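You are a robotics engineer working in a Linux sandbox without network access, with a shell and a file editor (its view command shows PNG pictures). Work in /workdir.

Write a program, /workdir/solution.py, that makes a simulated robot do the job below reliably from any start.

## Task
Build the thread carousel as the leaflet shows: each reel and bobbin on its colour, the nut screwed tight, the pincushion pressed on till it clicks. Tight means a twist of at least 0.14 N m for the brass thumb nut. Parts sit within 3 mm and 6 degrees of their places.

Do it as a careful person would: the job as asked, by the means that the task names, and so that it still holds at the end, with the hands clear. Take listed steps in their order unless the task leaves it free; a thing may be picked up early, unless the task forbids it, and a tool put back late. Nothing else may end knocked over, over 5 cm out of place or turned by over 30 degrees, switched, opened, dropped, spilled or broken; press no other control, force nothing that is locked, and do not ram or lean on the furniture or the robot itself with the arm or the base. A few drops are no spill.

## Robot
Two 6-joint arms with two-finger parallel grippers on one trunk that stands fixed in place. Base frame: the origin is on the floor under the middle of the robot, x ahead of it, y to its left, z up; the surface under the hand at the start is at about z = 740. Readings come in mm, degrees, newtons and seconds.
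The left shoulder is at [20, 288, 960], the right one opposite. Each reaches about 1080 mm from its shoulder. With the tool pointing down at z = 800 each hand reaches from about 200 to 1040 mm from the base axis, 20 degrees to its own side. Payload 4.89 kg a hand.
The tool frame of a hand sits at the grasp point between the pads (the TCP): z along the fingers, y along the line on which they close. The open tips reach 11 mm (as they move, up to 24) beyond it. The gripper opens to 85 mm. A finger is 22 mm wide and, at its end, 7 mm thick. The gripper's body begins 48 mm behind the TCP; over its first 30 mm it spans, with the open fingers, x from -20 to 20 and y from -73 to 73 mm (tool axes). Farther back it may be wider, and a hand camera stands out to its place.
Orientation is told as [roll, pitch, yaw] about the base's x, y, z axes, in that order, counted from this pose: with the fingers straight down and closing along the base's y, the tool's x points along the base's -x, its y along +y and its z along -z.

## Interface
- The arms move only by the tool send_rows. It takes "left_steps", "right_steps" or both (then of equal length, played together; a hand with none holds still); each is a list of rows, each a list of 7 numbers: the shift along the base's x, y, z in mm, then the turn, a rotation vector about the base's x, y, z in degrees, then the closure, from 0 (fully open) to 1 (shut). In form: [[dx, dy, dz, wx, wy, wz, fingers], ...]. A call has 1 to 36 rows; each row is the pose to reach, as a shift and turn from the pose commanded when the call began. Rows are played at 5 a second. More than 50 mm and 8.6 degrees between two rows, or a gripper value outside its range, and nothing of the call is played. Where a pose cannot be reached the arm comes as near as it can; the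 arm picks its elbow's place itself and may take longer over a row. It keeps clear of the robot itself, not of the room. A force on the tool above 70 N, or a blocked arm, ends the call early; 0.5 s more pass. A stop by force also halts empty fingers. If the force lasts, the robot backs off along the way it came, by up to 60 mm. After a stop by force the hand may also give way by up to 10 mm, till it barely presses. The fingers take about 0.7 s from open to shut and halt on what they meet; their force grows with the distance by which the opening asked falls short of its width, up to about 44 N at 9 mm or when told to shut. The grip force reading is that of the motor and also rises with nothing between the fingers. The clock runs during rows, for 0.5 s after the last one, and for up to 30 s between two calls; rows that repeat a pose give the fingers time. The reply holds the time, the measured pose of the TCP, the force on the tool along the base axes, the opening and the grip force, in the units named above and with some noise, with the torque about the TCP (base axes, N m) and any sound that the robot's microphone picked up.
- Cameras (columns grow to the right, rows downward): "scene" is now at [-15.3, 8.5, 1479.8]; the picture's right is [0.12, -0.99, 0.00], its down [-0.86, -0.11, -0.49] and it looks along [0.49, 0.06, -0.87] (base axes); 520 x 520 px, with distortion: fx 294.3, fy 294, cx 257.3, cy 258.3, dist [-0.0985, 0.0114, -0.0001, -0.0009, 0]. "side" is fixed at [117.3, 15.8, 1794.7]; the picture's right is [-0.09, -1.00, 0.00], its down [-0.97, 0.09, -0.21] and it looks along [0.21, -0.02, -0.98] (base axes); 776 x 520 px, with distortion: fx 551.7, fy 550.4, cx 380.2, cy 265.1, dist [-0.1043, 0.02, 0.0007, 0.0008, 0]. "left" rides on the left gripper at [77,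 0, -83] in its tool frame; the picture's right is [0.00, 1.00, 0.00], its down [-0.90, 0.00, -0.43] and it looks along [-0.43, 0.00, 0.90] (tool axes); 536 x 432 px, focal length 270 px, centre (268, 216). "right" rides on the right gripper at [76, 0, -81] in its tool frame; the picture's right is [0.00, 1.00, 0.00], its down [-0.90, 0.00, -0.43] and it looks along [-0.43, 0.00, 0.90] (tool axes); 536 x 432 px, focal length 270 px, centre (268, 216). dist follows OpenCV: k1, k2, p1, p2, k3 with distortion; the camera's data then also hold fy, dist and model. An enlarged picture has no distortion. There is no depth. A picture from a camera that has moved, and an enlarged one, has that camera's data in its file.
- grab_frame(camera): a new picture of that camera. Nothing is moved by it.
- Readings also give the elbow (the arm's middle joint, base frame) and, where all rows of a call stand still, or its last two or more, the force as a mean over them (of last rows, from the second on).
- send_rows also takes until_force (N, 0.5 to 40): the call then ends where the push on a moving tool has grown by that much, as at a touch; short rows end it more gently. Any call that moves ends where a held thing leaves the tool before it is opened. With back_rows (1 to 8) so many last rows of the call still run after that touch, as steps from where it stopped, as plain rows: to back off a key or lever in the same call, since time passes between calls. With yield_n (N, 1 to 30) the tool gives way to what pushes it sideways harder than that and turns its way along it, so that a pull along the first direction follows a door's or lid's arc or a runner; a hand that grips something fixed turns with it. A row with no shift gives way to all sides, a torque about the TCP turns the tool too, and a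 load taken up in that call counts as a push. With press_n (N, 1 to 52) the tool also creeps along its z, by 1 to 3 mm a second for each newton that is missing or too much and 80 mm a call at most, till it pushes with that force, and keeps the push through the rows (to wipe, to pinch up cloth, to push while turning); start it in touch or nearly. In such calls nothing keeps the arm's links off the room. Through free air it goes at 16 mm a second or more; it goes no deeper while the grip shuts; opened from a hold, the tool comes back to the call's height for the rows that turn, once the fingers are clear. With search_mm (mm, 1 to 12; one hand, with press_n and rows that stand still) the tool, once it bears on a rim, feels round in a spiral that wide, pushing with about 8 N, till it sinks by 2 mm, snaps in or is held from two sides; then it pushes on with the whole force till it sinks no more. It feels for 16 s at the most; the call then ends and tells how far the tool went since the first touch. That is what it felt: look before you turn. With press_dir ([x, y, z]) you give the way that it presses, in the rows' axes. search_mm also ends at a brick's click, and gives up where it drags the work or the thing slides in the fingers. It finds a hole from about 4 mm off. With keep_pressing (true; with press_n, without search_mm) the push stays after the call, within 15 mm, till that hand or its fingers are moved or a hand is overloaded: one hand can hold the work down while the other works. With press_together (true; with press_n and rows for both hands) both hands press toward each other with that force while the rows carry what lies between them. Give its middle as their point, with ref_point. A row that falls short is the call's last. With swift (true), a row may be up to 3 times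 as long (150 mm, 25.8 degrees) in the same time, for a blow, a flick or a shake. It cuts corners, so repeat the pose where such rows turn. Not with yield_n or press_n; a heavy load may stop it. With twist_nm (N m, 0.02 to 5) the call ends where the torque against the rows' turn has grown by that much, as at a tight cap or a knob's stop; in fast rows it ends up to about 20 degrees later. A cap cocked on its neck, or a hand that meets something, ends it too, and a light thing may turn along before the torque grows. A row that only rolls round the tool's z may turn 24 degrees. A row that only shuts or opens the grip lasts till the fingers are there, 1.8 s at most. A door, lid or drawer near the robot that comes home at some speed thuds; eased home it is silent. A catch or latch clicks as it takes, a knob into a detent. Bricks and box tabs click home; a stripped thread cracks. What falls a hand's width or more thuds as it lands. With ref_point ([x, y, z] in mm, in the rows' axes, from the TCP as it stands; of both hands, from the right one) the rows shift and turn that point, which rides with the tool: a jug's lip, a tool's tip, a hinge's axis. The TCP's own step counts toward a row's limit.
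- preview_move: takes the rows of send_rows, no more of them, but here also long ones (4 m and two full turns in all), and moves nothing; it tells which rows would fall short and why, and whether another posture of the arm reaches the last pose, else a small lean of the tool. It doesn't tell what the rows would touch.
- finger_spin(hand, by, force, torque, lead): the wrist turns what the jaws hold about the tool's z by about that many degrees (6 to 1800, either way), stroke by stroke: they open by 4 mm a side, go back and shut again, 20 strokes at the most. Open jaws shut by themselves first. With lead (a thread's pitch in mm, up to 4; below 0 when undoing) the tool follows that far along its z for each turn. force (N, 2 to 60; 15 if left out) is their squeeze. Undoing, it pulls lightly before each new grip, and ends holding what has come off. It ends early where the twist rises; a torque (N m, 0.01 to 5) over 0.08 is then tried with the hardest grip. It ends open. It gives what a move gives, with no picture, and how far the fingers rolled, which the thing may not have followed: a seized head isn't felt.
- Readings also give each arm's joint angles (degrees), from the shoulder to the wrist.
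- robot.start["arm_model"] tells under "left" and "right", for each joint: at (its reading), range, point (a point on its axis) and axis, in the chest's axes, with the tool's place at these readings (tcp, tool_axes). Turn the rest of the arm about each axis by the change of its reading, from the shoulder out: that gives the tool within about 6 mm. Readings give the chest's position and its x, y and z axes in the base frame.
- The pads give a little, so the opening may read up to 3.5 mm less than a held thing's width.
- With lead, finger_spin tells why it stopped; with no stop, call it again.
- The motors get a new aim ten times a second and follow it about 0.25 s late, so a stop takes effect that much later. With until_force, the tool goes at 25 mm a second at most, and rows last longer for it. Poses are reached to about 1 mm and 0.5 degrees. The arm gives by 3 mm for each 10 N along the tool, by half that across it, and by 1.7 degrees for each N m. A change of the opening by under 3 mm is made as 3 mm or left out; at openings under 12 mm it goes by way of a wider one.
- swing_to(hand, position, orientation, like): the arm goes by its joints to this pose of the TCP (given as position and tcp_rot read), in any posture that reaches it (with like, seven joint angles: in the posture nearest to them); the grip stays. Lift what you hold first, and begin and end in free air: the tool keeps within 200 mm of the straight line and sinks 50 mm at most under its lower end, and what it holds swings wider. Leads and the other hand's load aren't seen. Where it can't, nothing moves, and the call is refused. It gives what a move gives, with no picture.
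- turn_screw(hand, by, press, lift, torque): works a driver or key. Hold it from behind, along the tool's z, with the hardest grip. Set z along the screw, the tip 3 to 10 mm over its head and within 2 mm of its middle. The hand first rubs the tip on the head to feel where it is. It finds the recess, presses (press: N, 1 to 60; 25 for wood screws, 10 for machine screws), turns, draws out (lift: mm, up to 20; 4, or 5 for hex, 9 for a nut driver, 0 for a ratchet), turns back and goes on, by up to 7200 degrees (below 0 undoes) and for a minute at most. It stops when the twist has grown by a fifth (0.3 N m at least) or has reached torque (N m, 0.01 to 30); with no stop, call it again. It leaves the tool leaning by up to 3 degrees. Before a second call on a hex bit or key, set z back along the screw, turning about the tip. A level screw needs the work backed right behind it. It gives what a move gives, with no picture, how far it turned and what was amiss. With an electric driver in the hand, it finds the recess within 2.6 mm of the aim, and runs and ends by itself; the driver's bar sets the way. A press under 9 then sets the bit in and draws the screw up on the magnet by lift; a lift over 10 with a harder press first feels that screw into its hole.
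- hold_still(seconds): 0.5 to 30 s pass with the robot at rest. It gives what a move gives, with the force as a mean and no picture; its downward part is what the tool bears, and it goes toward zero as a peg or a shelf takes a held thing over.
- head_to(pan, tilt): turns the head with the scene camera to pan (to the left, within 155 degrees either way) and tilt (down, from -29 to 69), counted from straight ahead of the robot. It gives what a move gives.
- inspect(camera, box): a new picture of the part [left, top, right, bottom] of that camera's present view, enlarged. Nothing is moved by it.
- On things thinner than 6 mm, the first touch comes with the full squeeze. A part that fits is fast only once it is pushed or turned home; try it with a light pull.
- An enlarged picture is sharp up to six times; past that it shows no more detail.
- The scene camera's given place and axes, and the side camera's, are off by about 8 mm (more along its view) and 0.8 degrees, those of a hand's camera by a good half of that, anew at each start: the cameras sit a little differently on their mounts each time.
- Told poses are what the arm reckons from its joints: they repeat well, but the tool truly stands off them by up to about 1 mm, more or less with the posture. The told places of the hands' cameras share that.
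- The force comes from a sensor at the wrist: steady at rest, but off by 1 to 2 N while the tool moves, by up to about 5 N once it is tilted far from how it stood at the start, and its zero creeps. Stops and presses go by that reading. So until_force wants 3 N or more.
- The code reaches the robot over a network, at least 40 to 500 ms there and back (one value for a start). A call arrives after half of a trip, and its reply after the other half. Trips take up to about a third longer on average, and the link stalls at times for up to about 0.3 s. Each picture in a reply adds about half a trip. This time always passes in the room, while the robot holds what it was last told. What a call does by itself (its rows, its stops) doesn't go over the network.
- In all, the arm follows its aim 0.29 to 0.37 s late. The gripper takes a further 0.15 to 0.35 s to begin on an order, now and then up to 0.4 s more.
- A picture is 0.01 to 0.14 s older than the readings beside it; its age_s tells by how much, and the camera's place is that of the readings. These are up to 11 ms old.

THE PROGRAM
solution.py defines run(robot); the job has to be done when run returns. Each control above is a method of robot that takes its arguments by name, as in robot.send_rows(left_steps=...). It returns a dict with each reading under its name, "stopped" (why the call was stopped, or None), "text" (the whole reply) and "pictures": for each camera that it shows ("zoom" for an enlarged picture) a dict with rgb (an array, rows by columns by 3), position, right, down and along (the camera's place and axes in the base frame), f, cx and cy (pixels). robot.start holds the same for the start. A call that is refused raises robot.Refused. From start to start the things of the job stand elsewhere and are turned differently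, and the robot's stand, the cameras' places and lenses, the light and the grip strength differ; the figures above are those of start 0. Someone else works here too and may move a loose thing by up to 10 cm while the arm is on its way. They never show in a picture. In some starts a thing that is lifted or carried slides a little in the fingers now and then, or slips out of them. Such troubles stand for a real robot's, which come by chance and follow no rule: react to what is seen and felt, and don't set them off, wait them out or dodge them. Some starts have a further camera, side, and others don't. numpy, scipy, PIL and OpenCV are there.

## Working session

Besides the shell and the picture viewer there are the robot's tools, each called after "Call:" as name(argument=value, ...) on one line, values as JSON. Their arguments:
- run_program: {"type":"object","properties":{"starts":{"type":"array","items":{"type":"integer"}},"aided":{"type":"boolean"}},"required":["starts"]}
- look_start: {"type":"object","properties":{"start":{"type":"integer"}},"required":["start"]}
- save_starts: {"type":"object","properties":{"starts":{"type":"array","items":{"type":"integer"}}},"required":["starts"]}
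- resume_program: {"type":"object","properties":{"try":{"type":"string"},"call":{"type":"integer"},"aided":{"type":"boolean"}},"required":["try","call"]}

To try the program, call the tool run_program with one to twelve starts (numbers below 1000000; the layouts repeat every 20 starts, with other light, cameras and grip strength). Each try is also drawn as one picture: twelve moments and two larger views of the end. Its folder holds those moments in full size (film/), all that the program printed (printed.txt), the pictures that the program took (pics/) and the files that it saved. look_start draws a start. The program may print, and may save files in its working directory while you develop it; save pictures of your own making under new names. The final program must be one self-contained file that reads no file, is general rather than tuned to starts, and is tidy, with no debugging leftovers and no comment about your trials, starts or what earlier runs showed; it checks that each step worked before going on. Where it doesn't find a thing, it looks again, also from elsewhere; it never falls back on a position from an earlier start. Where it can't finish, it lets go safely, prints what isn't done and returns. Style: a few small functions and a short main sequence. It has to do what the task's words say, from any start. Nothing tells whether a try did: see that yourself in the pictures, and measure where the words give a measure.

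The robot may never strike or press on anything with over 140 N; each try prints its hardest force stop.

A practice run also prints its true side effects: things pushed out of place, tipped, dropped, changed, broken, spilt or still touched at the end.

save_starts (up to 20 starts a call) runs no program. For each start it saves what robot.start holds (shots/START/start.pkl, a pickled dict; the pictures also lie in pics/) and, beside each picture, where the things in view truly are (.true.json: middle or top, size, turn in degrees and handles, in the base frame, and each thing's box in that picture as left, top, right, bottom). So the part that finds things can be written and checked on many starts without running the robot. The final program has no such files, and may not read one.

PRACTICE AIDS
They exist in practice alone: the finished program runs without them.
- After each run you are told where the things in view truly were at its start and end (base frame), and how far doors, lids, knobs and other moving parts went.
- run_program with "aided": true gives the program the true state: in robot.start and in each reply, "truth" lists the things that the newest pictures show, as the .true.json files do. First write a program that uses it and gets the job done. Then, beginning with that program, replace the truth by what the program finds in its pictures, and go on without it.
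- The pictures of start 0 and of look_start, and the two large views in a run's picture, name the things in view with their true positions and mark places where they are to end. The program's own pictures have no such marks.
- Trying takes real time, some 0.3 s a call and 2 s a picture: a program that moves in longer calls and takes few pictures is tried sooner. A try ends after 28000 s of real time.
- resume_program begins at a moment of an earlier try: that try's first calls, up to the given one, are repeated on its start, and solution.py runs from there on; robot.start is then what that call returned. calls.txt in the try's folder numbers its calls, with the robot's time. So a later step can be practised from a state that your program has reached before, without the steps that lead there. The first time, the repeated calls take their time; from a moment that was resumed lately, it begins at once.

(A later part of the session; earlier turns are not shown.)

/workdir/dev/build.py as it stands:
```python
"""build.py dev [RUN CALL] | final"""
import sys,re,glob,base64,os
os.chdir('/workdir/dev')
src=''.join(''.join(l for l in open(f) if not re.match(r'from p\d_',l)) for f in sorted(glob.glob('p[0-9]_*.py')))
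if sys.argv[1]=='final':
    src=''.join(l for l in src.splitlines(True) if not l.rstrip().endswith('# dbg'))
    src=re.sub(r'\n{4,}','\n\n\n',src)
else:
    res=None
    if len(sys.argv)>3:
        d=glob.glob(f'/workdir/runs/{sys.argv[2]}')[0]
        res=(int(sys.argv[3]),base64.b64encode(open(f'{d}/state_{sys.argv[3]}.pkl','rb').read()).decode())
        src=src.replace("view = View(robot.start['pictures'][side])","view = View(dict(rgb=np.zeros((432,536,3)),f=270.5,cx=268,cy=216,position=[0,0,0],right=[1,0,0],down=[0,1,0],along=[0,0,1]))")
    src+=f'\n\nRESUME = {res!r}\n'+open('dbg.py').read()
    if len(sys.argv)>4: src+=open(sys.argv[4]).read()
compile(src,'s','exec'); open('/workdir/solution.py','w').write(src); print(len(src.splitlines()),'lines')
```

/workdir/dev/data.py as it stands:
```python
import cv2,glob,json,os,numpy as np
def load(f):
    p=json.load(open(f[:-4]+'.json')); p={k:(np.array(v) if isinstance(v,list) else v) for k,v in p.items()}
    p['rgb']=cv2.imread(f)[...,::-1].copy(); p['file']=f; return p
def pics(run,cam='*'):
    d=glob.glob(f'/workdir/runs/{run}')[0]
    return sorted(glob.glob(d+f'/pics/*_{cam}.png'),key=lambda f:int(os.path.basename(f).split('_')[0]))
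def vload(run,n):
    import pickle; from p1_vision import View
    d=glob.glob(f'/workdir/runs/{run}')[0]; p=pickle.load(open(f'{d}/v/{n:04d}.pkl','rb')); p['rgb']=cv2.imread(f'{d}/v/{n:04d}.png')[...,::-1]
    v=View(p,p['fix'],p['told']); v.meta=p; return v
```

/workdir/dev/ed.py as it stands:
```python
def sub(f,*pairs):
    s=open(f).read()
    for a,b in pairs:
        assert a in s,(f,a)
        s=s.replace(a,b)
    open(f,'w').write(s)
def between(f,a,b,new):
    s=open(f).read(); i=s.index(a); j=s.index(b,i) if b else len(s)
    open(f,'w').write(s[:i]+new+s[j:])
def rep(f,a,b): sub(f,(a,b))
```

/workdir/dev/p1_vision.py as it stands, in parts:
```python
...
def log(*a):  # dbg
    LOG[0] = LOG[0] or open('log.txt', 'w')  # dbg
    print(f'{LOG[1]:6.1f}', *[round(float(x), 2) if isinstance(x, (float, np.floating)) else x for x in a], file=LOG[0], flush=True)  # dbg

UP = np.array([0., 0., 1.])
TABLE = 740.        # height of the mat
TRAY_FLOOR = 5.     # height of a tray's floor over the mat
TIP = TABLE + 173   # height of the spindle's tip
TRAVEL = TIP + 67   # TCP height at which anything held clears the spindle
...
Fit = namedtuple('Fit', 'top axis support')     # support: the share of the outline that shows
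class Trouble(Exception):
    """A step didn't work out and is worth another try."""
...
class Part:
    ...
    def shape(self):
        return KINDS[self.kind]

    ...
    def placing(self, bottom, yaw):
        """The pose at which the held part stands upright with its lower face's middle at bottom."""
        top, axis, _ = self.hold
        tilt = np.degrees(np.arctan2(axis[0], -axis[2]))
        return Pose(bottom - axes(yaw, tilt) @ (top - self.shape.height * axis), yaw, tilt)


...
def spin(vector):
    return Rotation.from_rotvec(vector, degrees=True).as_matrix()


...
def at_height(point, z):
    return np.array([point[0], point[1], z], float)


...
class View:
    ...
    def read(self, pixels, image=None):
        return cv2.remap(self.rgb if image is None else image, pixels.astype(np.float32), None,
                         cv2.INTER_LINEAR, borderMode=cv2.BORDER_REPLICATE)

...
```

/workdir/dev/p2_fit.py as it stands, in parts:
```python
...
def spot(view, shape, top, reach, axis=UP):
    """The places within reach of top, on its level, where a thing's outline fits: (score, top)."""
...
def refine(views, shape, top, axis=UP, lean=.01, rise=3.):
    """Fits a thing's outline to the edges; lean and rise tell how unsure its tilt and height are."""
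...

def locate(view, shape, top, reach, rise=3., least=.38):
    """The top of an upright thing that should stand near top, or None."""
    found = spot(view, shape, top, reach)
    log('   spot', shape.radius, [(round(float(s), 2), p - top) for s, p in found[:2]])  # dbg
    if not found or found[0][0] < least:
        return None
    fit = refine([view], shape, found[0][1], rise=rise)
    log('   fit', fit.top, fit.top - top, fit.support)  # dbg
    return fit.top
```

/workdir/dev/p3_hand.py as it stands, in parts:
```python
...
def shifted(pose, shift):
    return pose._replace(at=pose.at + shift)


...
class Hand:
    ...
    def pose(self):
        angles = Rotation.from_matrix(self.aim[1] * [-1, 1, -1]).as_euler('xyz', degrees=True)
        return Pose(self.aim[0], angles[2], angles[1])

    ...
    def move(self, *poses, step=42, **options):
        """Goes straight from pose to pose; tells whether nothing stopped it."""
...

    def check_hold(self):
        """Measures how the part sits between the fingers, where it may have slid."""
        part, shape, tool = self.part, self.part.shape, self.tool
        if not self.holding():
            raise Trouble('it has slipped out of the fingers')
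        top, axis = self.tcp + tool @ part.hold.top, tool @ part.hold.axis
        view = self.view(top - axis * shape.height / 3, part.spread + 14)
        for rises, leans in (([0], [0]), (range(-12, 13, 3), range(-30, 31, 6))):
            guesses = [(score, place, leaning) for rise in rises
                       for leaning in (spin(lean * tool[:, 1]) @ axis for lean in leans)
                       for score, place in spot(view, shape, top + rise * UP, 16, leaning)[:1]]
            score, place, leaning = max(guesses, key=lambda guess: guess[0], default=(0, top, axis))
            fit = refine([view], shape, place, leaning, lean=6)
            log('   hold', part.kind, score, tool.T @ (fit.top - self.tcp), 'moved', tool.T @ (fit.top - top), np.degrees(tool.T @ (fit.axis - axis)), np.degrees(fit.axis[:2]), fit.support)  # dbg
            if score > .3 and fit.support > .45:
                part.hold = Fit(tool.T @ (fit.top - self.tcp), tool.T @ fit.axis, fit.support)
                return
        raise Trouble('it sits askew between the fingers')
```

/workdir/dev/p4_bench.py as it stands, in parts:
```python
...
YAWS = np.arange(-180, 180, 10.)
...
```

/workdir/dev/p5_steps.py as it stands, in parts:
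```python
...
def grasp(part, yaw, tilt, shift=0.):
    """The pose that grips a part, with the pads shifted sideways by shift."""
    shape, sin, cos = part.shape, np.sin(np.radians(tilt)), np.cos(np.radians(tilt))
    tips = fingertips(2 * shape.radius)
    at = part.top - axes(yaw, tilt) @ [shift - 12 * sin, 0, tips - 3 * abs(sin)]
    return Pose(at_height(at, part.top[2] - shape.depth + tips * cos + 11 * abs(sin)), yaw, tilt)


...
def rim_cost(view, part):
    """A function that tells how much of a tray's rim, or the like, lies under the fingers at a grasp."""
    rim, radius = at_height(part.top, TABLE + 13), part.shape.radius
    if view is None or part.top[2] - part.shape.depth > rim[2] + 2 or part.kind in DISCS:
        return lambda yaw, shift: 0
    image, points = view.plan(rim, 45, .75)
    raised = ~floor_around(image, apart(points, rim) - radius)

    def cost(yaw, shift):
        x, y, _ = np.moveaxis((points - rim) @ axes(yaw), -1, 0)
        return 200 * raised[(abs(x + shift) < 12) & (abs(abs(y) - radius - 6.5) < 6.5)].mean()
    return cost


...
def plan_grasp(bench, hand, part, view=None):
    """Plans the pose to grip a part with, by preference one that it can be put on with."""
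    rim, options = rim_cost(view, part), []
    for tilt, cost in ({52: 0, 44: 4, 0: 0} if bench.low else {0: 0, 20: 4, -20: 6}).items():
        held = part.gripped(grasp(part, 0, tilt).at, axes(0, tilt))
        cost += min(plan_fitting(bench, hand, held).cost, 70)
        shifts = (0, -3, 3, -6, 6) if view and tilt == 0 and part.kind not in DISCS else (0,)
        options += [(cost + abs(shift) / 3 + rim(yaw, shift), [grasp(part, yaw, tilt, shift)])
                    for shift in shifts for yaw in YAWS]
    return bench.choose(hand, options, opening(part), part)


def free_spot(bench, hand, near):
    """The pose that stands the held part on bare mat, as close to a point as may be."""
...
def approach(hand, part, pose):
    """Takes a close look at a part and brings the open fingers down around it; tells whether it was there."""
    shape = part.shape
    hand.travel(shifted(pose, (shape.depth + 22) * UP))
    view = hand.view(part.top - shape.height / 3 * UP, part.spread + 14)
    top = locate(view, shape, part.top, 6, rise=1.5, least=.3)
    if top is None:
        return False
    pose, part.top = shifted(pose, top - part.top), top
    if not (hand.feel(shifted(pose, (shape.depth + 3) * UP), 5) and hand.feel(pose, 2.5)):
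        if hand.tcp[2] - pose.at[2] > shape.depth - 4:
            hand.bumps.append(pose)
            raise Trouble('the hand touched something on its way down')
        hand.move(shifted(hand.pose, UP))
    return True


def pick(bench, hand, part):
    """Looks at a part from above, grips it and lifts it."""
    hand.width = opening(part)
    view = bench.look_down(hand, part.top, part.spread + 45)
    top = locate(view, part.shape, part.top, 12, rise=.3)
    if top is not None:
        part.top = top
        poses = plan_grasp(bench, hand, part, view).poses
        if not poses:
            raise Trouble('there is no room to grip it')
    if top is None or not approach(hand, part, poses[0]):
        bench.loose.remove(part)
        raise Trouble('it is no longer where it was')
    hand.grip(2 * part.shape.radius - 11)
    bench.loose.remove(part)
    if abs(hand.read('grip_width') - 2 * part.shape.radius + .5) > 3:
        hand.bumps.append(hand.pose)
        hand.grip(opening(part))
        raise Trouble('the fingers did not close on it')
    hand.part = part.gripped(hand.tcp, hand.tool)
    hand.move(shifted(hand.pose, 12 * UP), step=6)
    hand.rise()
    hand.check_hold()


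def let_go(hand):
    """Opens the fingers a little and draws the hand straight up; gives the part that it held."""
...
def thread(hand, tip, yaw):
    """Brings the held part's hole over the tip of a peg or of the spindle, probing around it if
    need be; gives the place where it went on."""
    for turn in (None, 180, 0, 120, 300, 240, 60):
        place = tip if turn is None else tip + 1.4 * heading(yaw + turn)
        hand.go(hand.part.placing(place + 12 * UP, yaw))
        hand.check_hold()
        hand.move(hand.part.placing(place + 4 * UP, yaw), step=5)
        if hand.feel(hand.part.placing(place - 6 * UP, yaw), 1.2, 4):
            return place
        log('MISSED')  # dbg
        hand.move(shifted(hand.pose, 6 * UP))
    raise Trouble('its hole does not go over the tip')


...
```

View /tmp/a.png

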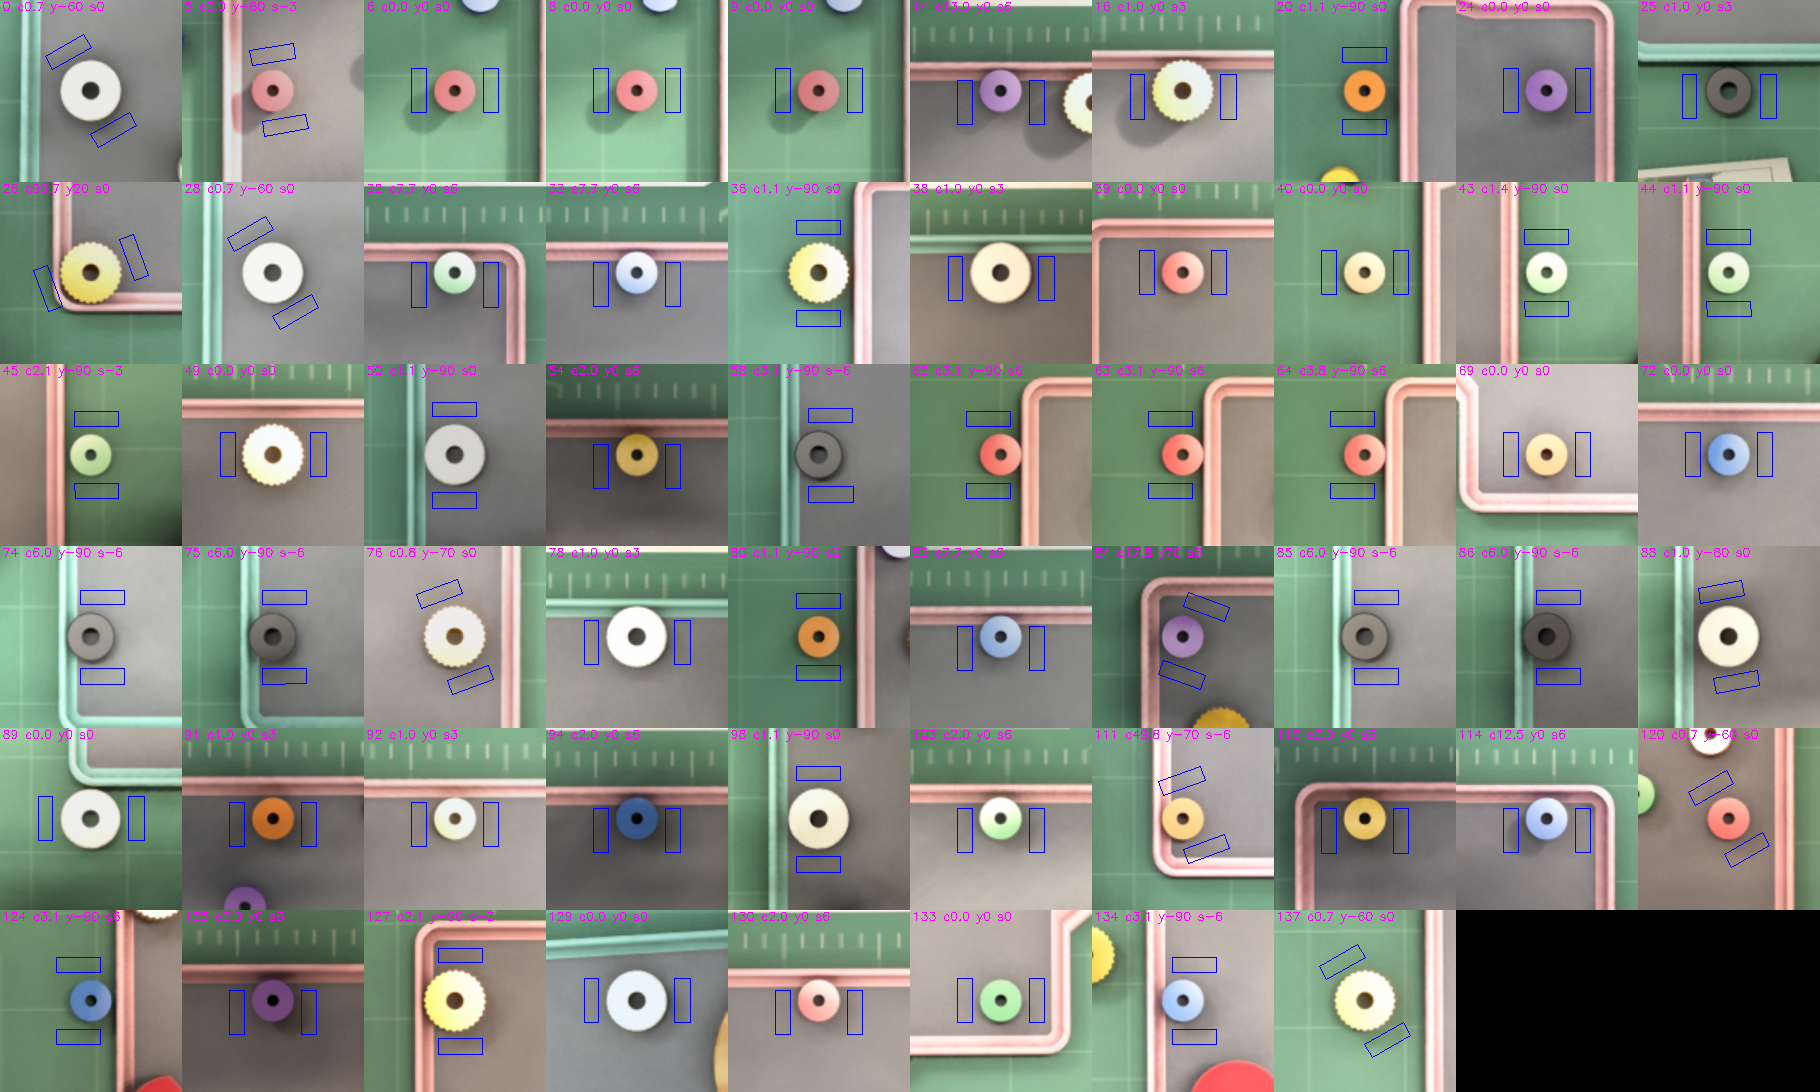

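```bash
cd /workdir/dev; cat > e1.py <<'E'
from ed import rep, between
rep('p1_vision.py', "TIP = TABLE + 173 ", "RIM = TABLE + 13    # height of a tray's rim\nTIP = TABLE + 173 ")
rep('p5_steps.py', "at_height(part.top, TABLE + 13)", "at_height(part.top, RIM)")
rep('p5_steps.py', "part.shape.depth > rim[2] + 2 or", "part.shape.depth > RIM + 2 or")
rep('p5_steps.py', '''                    for shift in shifts for yaw in YAWS]
''', '''                    for shift in shifts for yaw in YAWS]
        if tilt == 0 and 3 < part.top[2] - RIM < part.shape.depth:      # a short hold, over the rim
            lift = (RIM + .5 - part.top[2] + part.shape.depth) * UP
            options += [(cost + 35, [shifted(grasp(part, yaw, 0), lift)]) for yaw in YAWS]
''')
rep('p5_steps.py', "if hand.tcp[2] - pose.at[2] > shape.depth - 4:", "if hand.tcp[2] - grasp(part, pose.yaw, pose.tilt).at[2] > shape.depth - 4:")
between('p3_hand.py', "    def check_hold(self):", None, '''    def check_hold(self):
        """Measures how the part sits between the fingers, where it may have slid or turned."""
        part, tool = self.part, self.tool
        if not self.holding():
            raise Trouble('it has slipped out of the fingers')
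        top, axis = self.tcp + tool @ part.hold.top, tool @ part.hold.axis
        view = self.view(top - axis * part.shape.height / 3, part.spread + 14)
        fit = best_fit(view, part.shape, [(top, axis)], 16)
        if fit.support < .85 * part.hold.support:
            other = best_fit(view, part.shape, [(top + rise * UP, spin(lean * tool[:, 1]) @ axis)
                                                for rise in range(-12, 13, 4) for lean in range(-48, 49, 6)], 16)
            log('   wide', fit.support, other.support)  # dbg
            fit = other if other.support > fit.support + .1 else fit
        log('   hold', part.kind, 0.5, tool.T @ (fit.top - self.tcp), 'moved', tool.T @ (fit.top - top), np.degrees(tool.T @ (fit.axis - axis)), np.degrees(fit.axis[:2]), fit.support)  # dbg
        if fit.support < .45:
            raise Trouble('it sits askew between the fingers')
        part.hold = Fit(tool.T @ (fit.top - self.tcp), tool.T @ fit.axis, fit.support)
''')
rep('p2_fit.py', "def locate(", '''def best_fit(view, shape, guesses, reach):
    """Fits a thing that may lean, starting from the best of several guesses (top, axis)."""
    found = [(score, place, axis) for top, axis in guesses for score, place in spot(view, shape, top, reach, axis)[:1]]
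    score, top, axis = max(found, key=lambda entry: entry[0], default=(0, *guesses[0]))
    return refine([view], shape, top, axis, lean=6) if score > .3 else Fit(top, axis, 0)


def locate(''')
rep('p5_steps.py', '''        hand.check_hold()
        hand.move(hand.part.placing(place + 4''', '''        hand.check_hold()
        if abs(hand.part.placing(place, yaw).tilt - tilt) > 10:
            raise Trouble('it has turned between the fingers')
        hand.move(hand.part.placing(place + 4''')
rep('p5_steps.py', '''    for turn in (None, 180, 0''', '''    tilt = hand.pose.tilt
    for turn in (None, 180, 0''')
E
python3 e1.py; cat > t24.py <<'E'
import glob,re,pickle,numpy as np,os,sys,time
from p5_steps import *
import p3_hand
from data import vload
from multiprocessing import Pool
def job(a):
    run,n,old=a; v=vload(run,n); m=v.meta
    class H(Hand):
        def __init__(s): s.part=Part(m['kind'],m['tcp'],hold=Fit(*m['hold']))
        tcp=m['tcp']; tool=m['tool']
        def holding(s): return True
        def view(s,*a): return v
    L=[]; p3_hand.log=lambda *a: L.append(a)
    h=H(); t=time.process_time()
    try: h.check_hold(); ok=1
    except Trouble: ok=0
    return run,n,m['kind'],ok,h.part.hold,old,[l for l in L if 'wide' in l[0]],time.process_time()-t,m['hold']
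J=[]
for d in sorted(glob.glob('/workdir/runs/019*')):
    for n,old in re.findall(r'pic (\d+)\n.*? hold [a-z ]+ [0-9.]+ \[(.*?)\]',open(d+'/log.txt').read()): J.append((os.path.basename(d),int(n),np.array(old.split(),float)))
print(len(J),os.cpu_count())
with Pool(4) as p: R=p.map(job,J)
print('wide',sum(bool(r[6]) for r in R),'time',max(r[7] for r in R))
for run,n,k,ok,h,old,w,t,h0 in R:
    if not ok or abs(h.top-old).max()>.3: print(run,n,k,ok,h.top,old,round(np.degrees(np.arctan2(h.axis[0],-h.axis[2])),1),round(h.support,2),w and np.array(w[0][1:]))
E
OMP_NUM_THREADS=1 python3 t24.py
```

```text
469 2
wide 58 time 10.057737739
019_start10 415 bobbin 1 [ 1.12 -0.01 18.85] [ 0.78 -0.   18.92] 67.1 0.9 [0.54 0.9 ]
019_start10 488 bobbin 1 [ 1.12 -0.04 18.59] [ 1.3  -0.07 18.07] 66.5 0.9 [0.54 0.9 ]
019_start10 561 bobbin 1 [ 0.64 -0.07 18.66] [ 1.09 -0.11 17.69] 67.0 0.87 [0.49 0.87]
019_start11 531 pincushion 1 [-2.03  0.44  5.36] [-0.56 -0.11  5.69] -4.8 0.74 [0.62 0.74]
019_start2 312 bobbin 1 [ 0.73  0.01 19.5 ] [ 1.38  0.01 19.03] 69.2 0.94 [0.43 0.94]
```

```bash
cd /workdir/dev; cat > e1.py <<'E'
from ed import rep, between
rep('p3_hand.py', "if fit.support < .85 * part.hold.support:", "if fit.support < .65:")
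rep('p3_hand.py', "fit.support + .1 else", "fit.support + .2 else")
E
python3 e1.py; cat plan20.py; OMP_NUM_THREADS=1 python3 plan20.py 2>&1 | tail -30
```

```text
import json,pickle,glob,time,sys
from p5_steps import *
import p1_vision
p1_vision.LOG[0]=open('/tmp/plan.log','w')
NAMES={'white bearing ring':'ring','long brown spacer':'spacer'}
def things(s):
    out={}
    for f in glob.glob(f'/workdir/shots/{s}/pics/*.true.json'):
        for t in json.load(open(f))['things']: out[(t['name'],tuple(t['centre']))]=t
    return list(out.values())
if __name__=='__main__':
  print(sorted({t['name'] for s in range(20) for t in things(s)}))
  for s in range(20):
    class R: start=pickle.load(open(f'/workdir/shots/{s}/start.pkl','rb')); Refused=Exception
    b=Bench(R); T=things(s)
    for t in T:
        n=t['name']
        if 'foot' in n: b.home=b.tip=at_height(t['centre'],TIP); continue
        k=next((k for k in KINDS if k in n),None)
        if not k: continue
        col=next((c for c in COLOURS if c in n.split()),None) if k in('reel','bobbin') else None
        p=Part(k,at_height(t['centre'],t['foot_top_z'][0]+KINDS[k].height),colour=col); b.loose.append(p)
    res=[]; t0=time.time()
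    for name,step,*a in STEPS:
        if step is not add: continue
        part=next((p for p in b.loose if (p.kind,p.colour)==tuple(a)),None)
        if part is None:
            res.append('?'); part=Part(a[0],b.tip,colour=a[1])
        else:
            pl={h:plan_grasp(b,h,part) for h in b.hands}
            hand=min(b.hands,key=lambda h:pl[h].cost-h.sign*np.clip((part.top-b.home)[1]/40,-4,4)); c,ps=pl[hand]
            res.append((hand.side[0] if hand.sign*(part.top-b.home)[1]>0 else hand.side[0].upper())+('!!' if not ps else (str(ps[0].tilt) if ps[0].tilt else '')+(f'({c:.0f})' if c>11 else '')))
            b.loose.remove(part)
        part.top=b.seat(part)+part.shape.height*UP; b.built.append(part)
    print(s,b.tip[:2],' '.join(res),b.nearest_hand().side,round(time.time()-t0))
['black collar', 'blue cotton reel', 'carousel foot', 'green cotton reel', 'green plastic bobbin', 'large turntable', 'long brown spacer', 'orange cotton reel', 'orange plastic bobbin', 'red cotton reel', 'red plastic bobbin', 'small turntable', 'white bearing ring', 'yellow cotton reel', 'yellow plastic bobbin']
0 [396. 100.] l52 l52 r r r r r ? l l l20 r r20 r r20 ? ? l-20(14) ? ? left 11
1 [402.  58.] l52 l52 r r r r r ? l l l20 r r r20 r ? ? l ? ? left 11
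2 [407.  31.] l52 l52 r r r r r ? l l l20 r20 r20 r r ? ? l ? ? left 10
3 [457. 138.] l52 l52 r r r r r ? l l-20 l r20 r r r ? ? l ? ? left 10
4 [468. 127.] l52 l52 r r r r r ? l l l r r r r ? ? l ? ? left 10
5 [667. 131.] l52 l52 r r r r r ? l l l r r r r ? ? l ? ? left 8
6 [666. 139.] l52 l52 r r20 r r r ? l l l r r r r ? ? l-20(11) ? ? left 8
7 [518. 139.] l52 l52 r r r r r ? l l l r r r r ? ? l ? ? left 10
8 [446. -11.] l52 l52 r r r r r ? l l l r r20 r r ? ? l-20(11) ? ? right 10
9 [395. 124.] l52 l52 r r r r r ? l l l20 r r20 r r ? ? l ? ? left 10
10 [775. 127.] l52 l52 L20 L r-20 r r20 ? l l l r-20 r20 r20 r ? ? l ? ? left 6
11 [512. -20.] l52 l52 r r r r r ? l l l r r r r ? ? l ? ? right 10
12 [449. 121.] l52 l52 r r r r r ? l-20 l l20 r r r r ? ? l ? ? left 12
13 [566. 125.] l52 l52 r r r r r ? l l l r r r r ? ? l ? ? left 12
14 [564. 137.] l52 l52 r r r r r ? l l l r r r r ? ? l ? ? left 12
15 [410.  98.] l52 l52 r r r r r ? l l l20 r r r r ? ? l ? ? left 11
16 [444. 134.] l52 l52 r r r r r ? l l l r r r r20 ? ? l ? ? left 11
17 [449.   9.] l52 l52 r r r r r ? l l-20(13) l r r20 r r ? ? l ? ? left 11
18 [410.  30.] l52 l52 r r r r r ? l l l20 r r r r ? ? l-20 ? ? left 13
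19 [542. 123.] l52 l52 r r r r r ? l l l r r r r ? ? l ? ? left 13
```

```bash
cd /workdir; python3 dev/build.py dev; python3 -c "import solution"
```

```text
1380 lines
```

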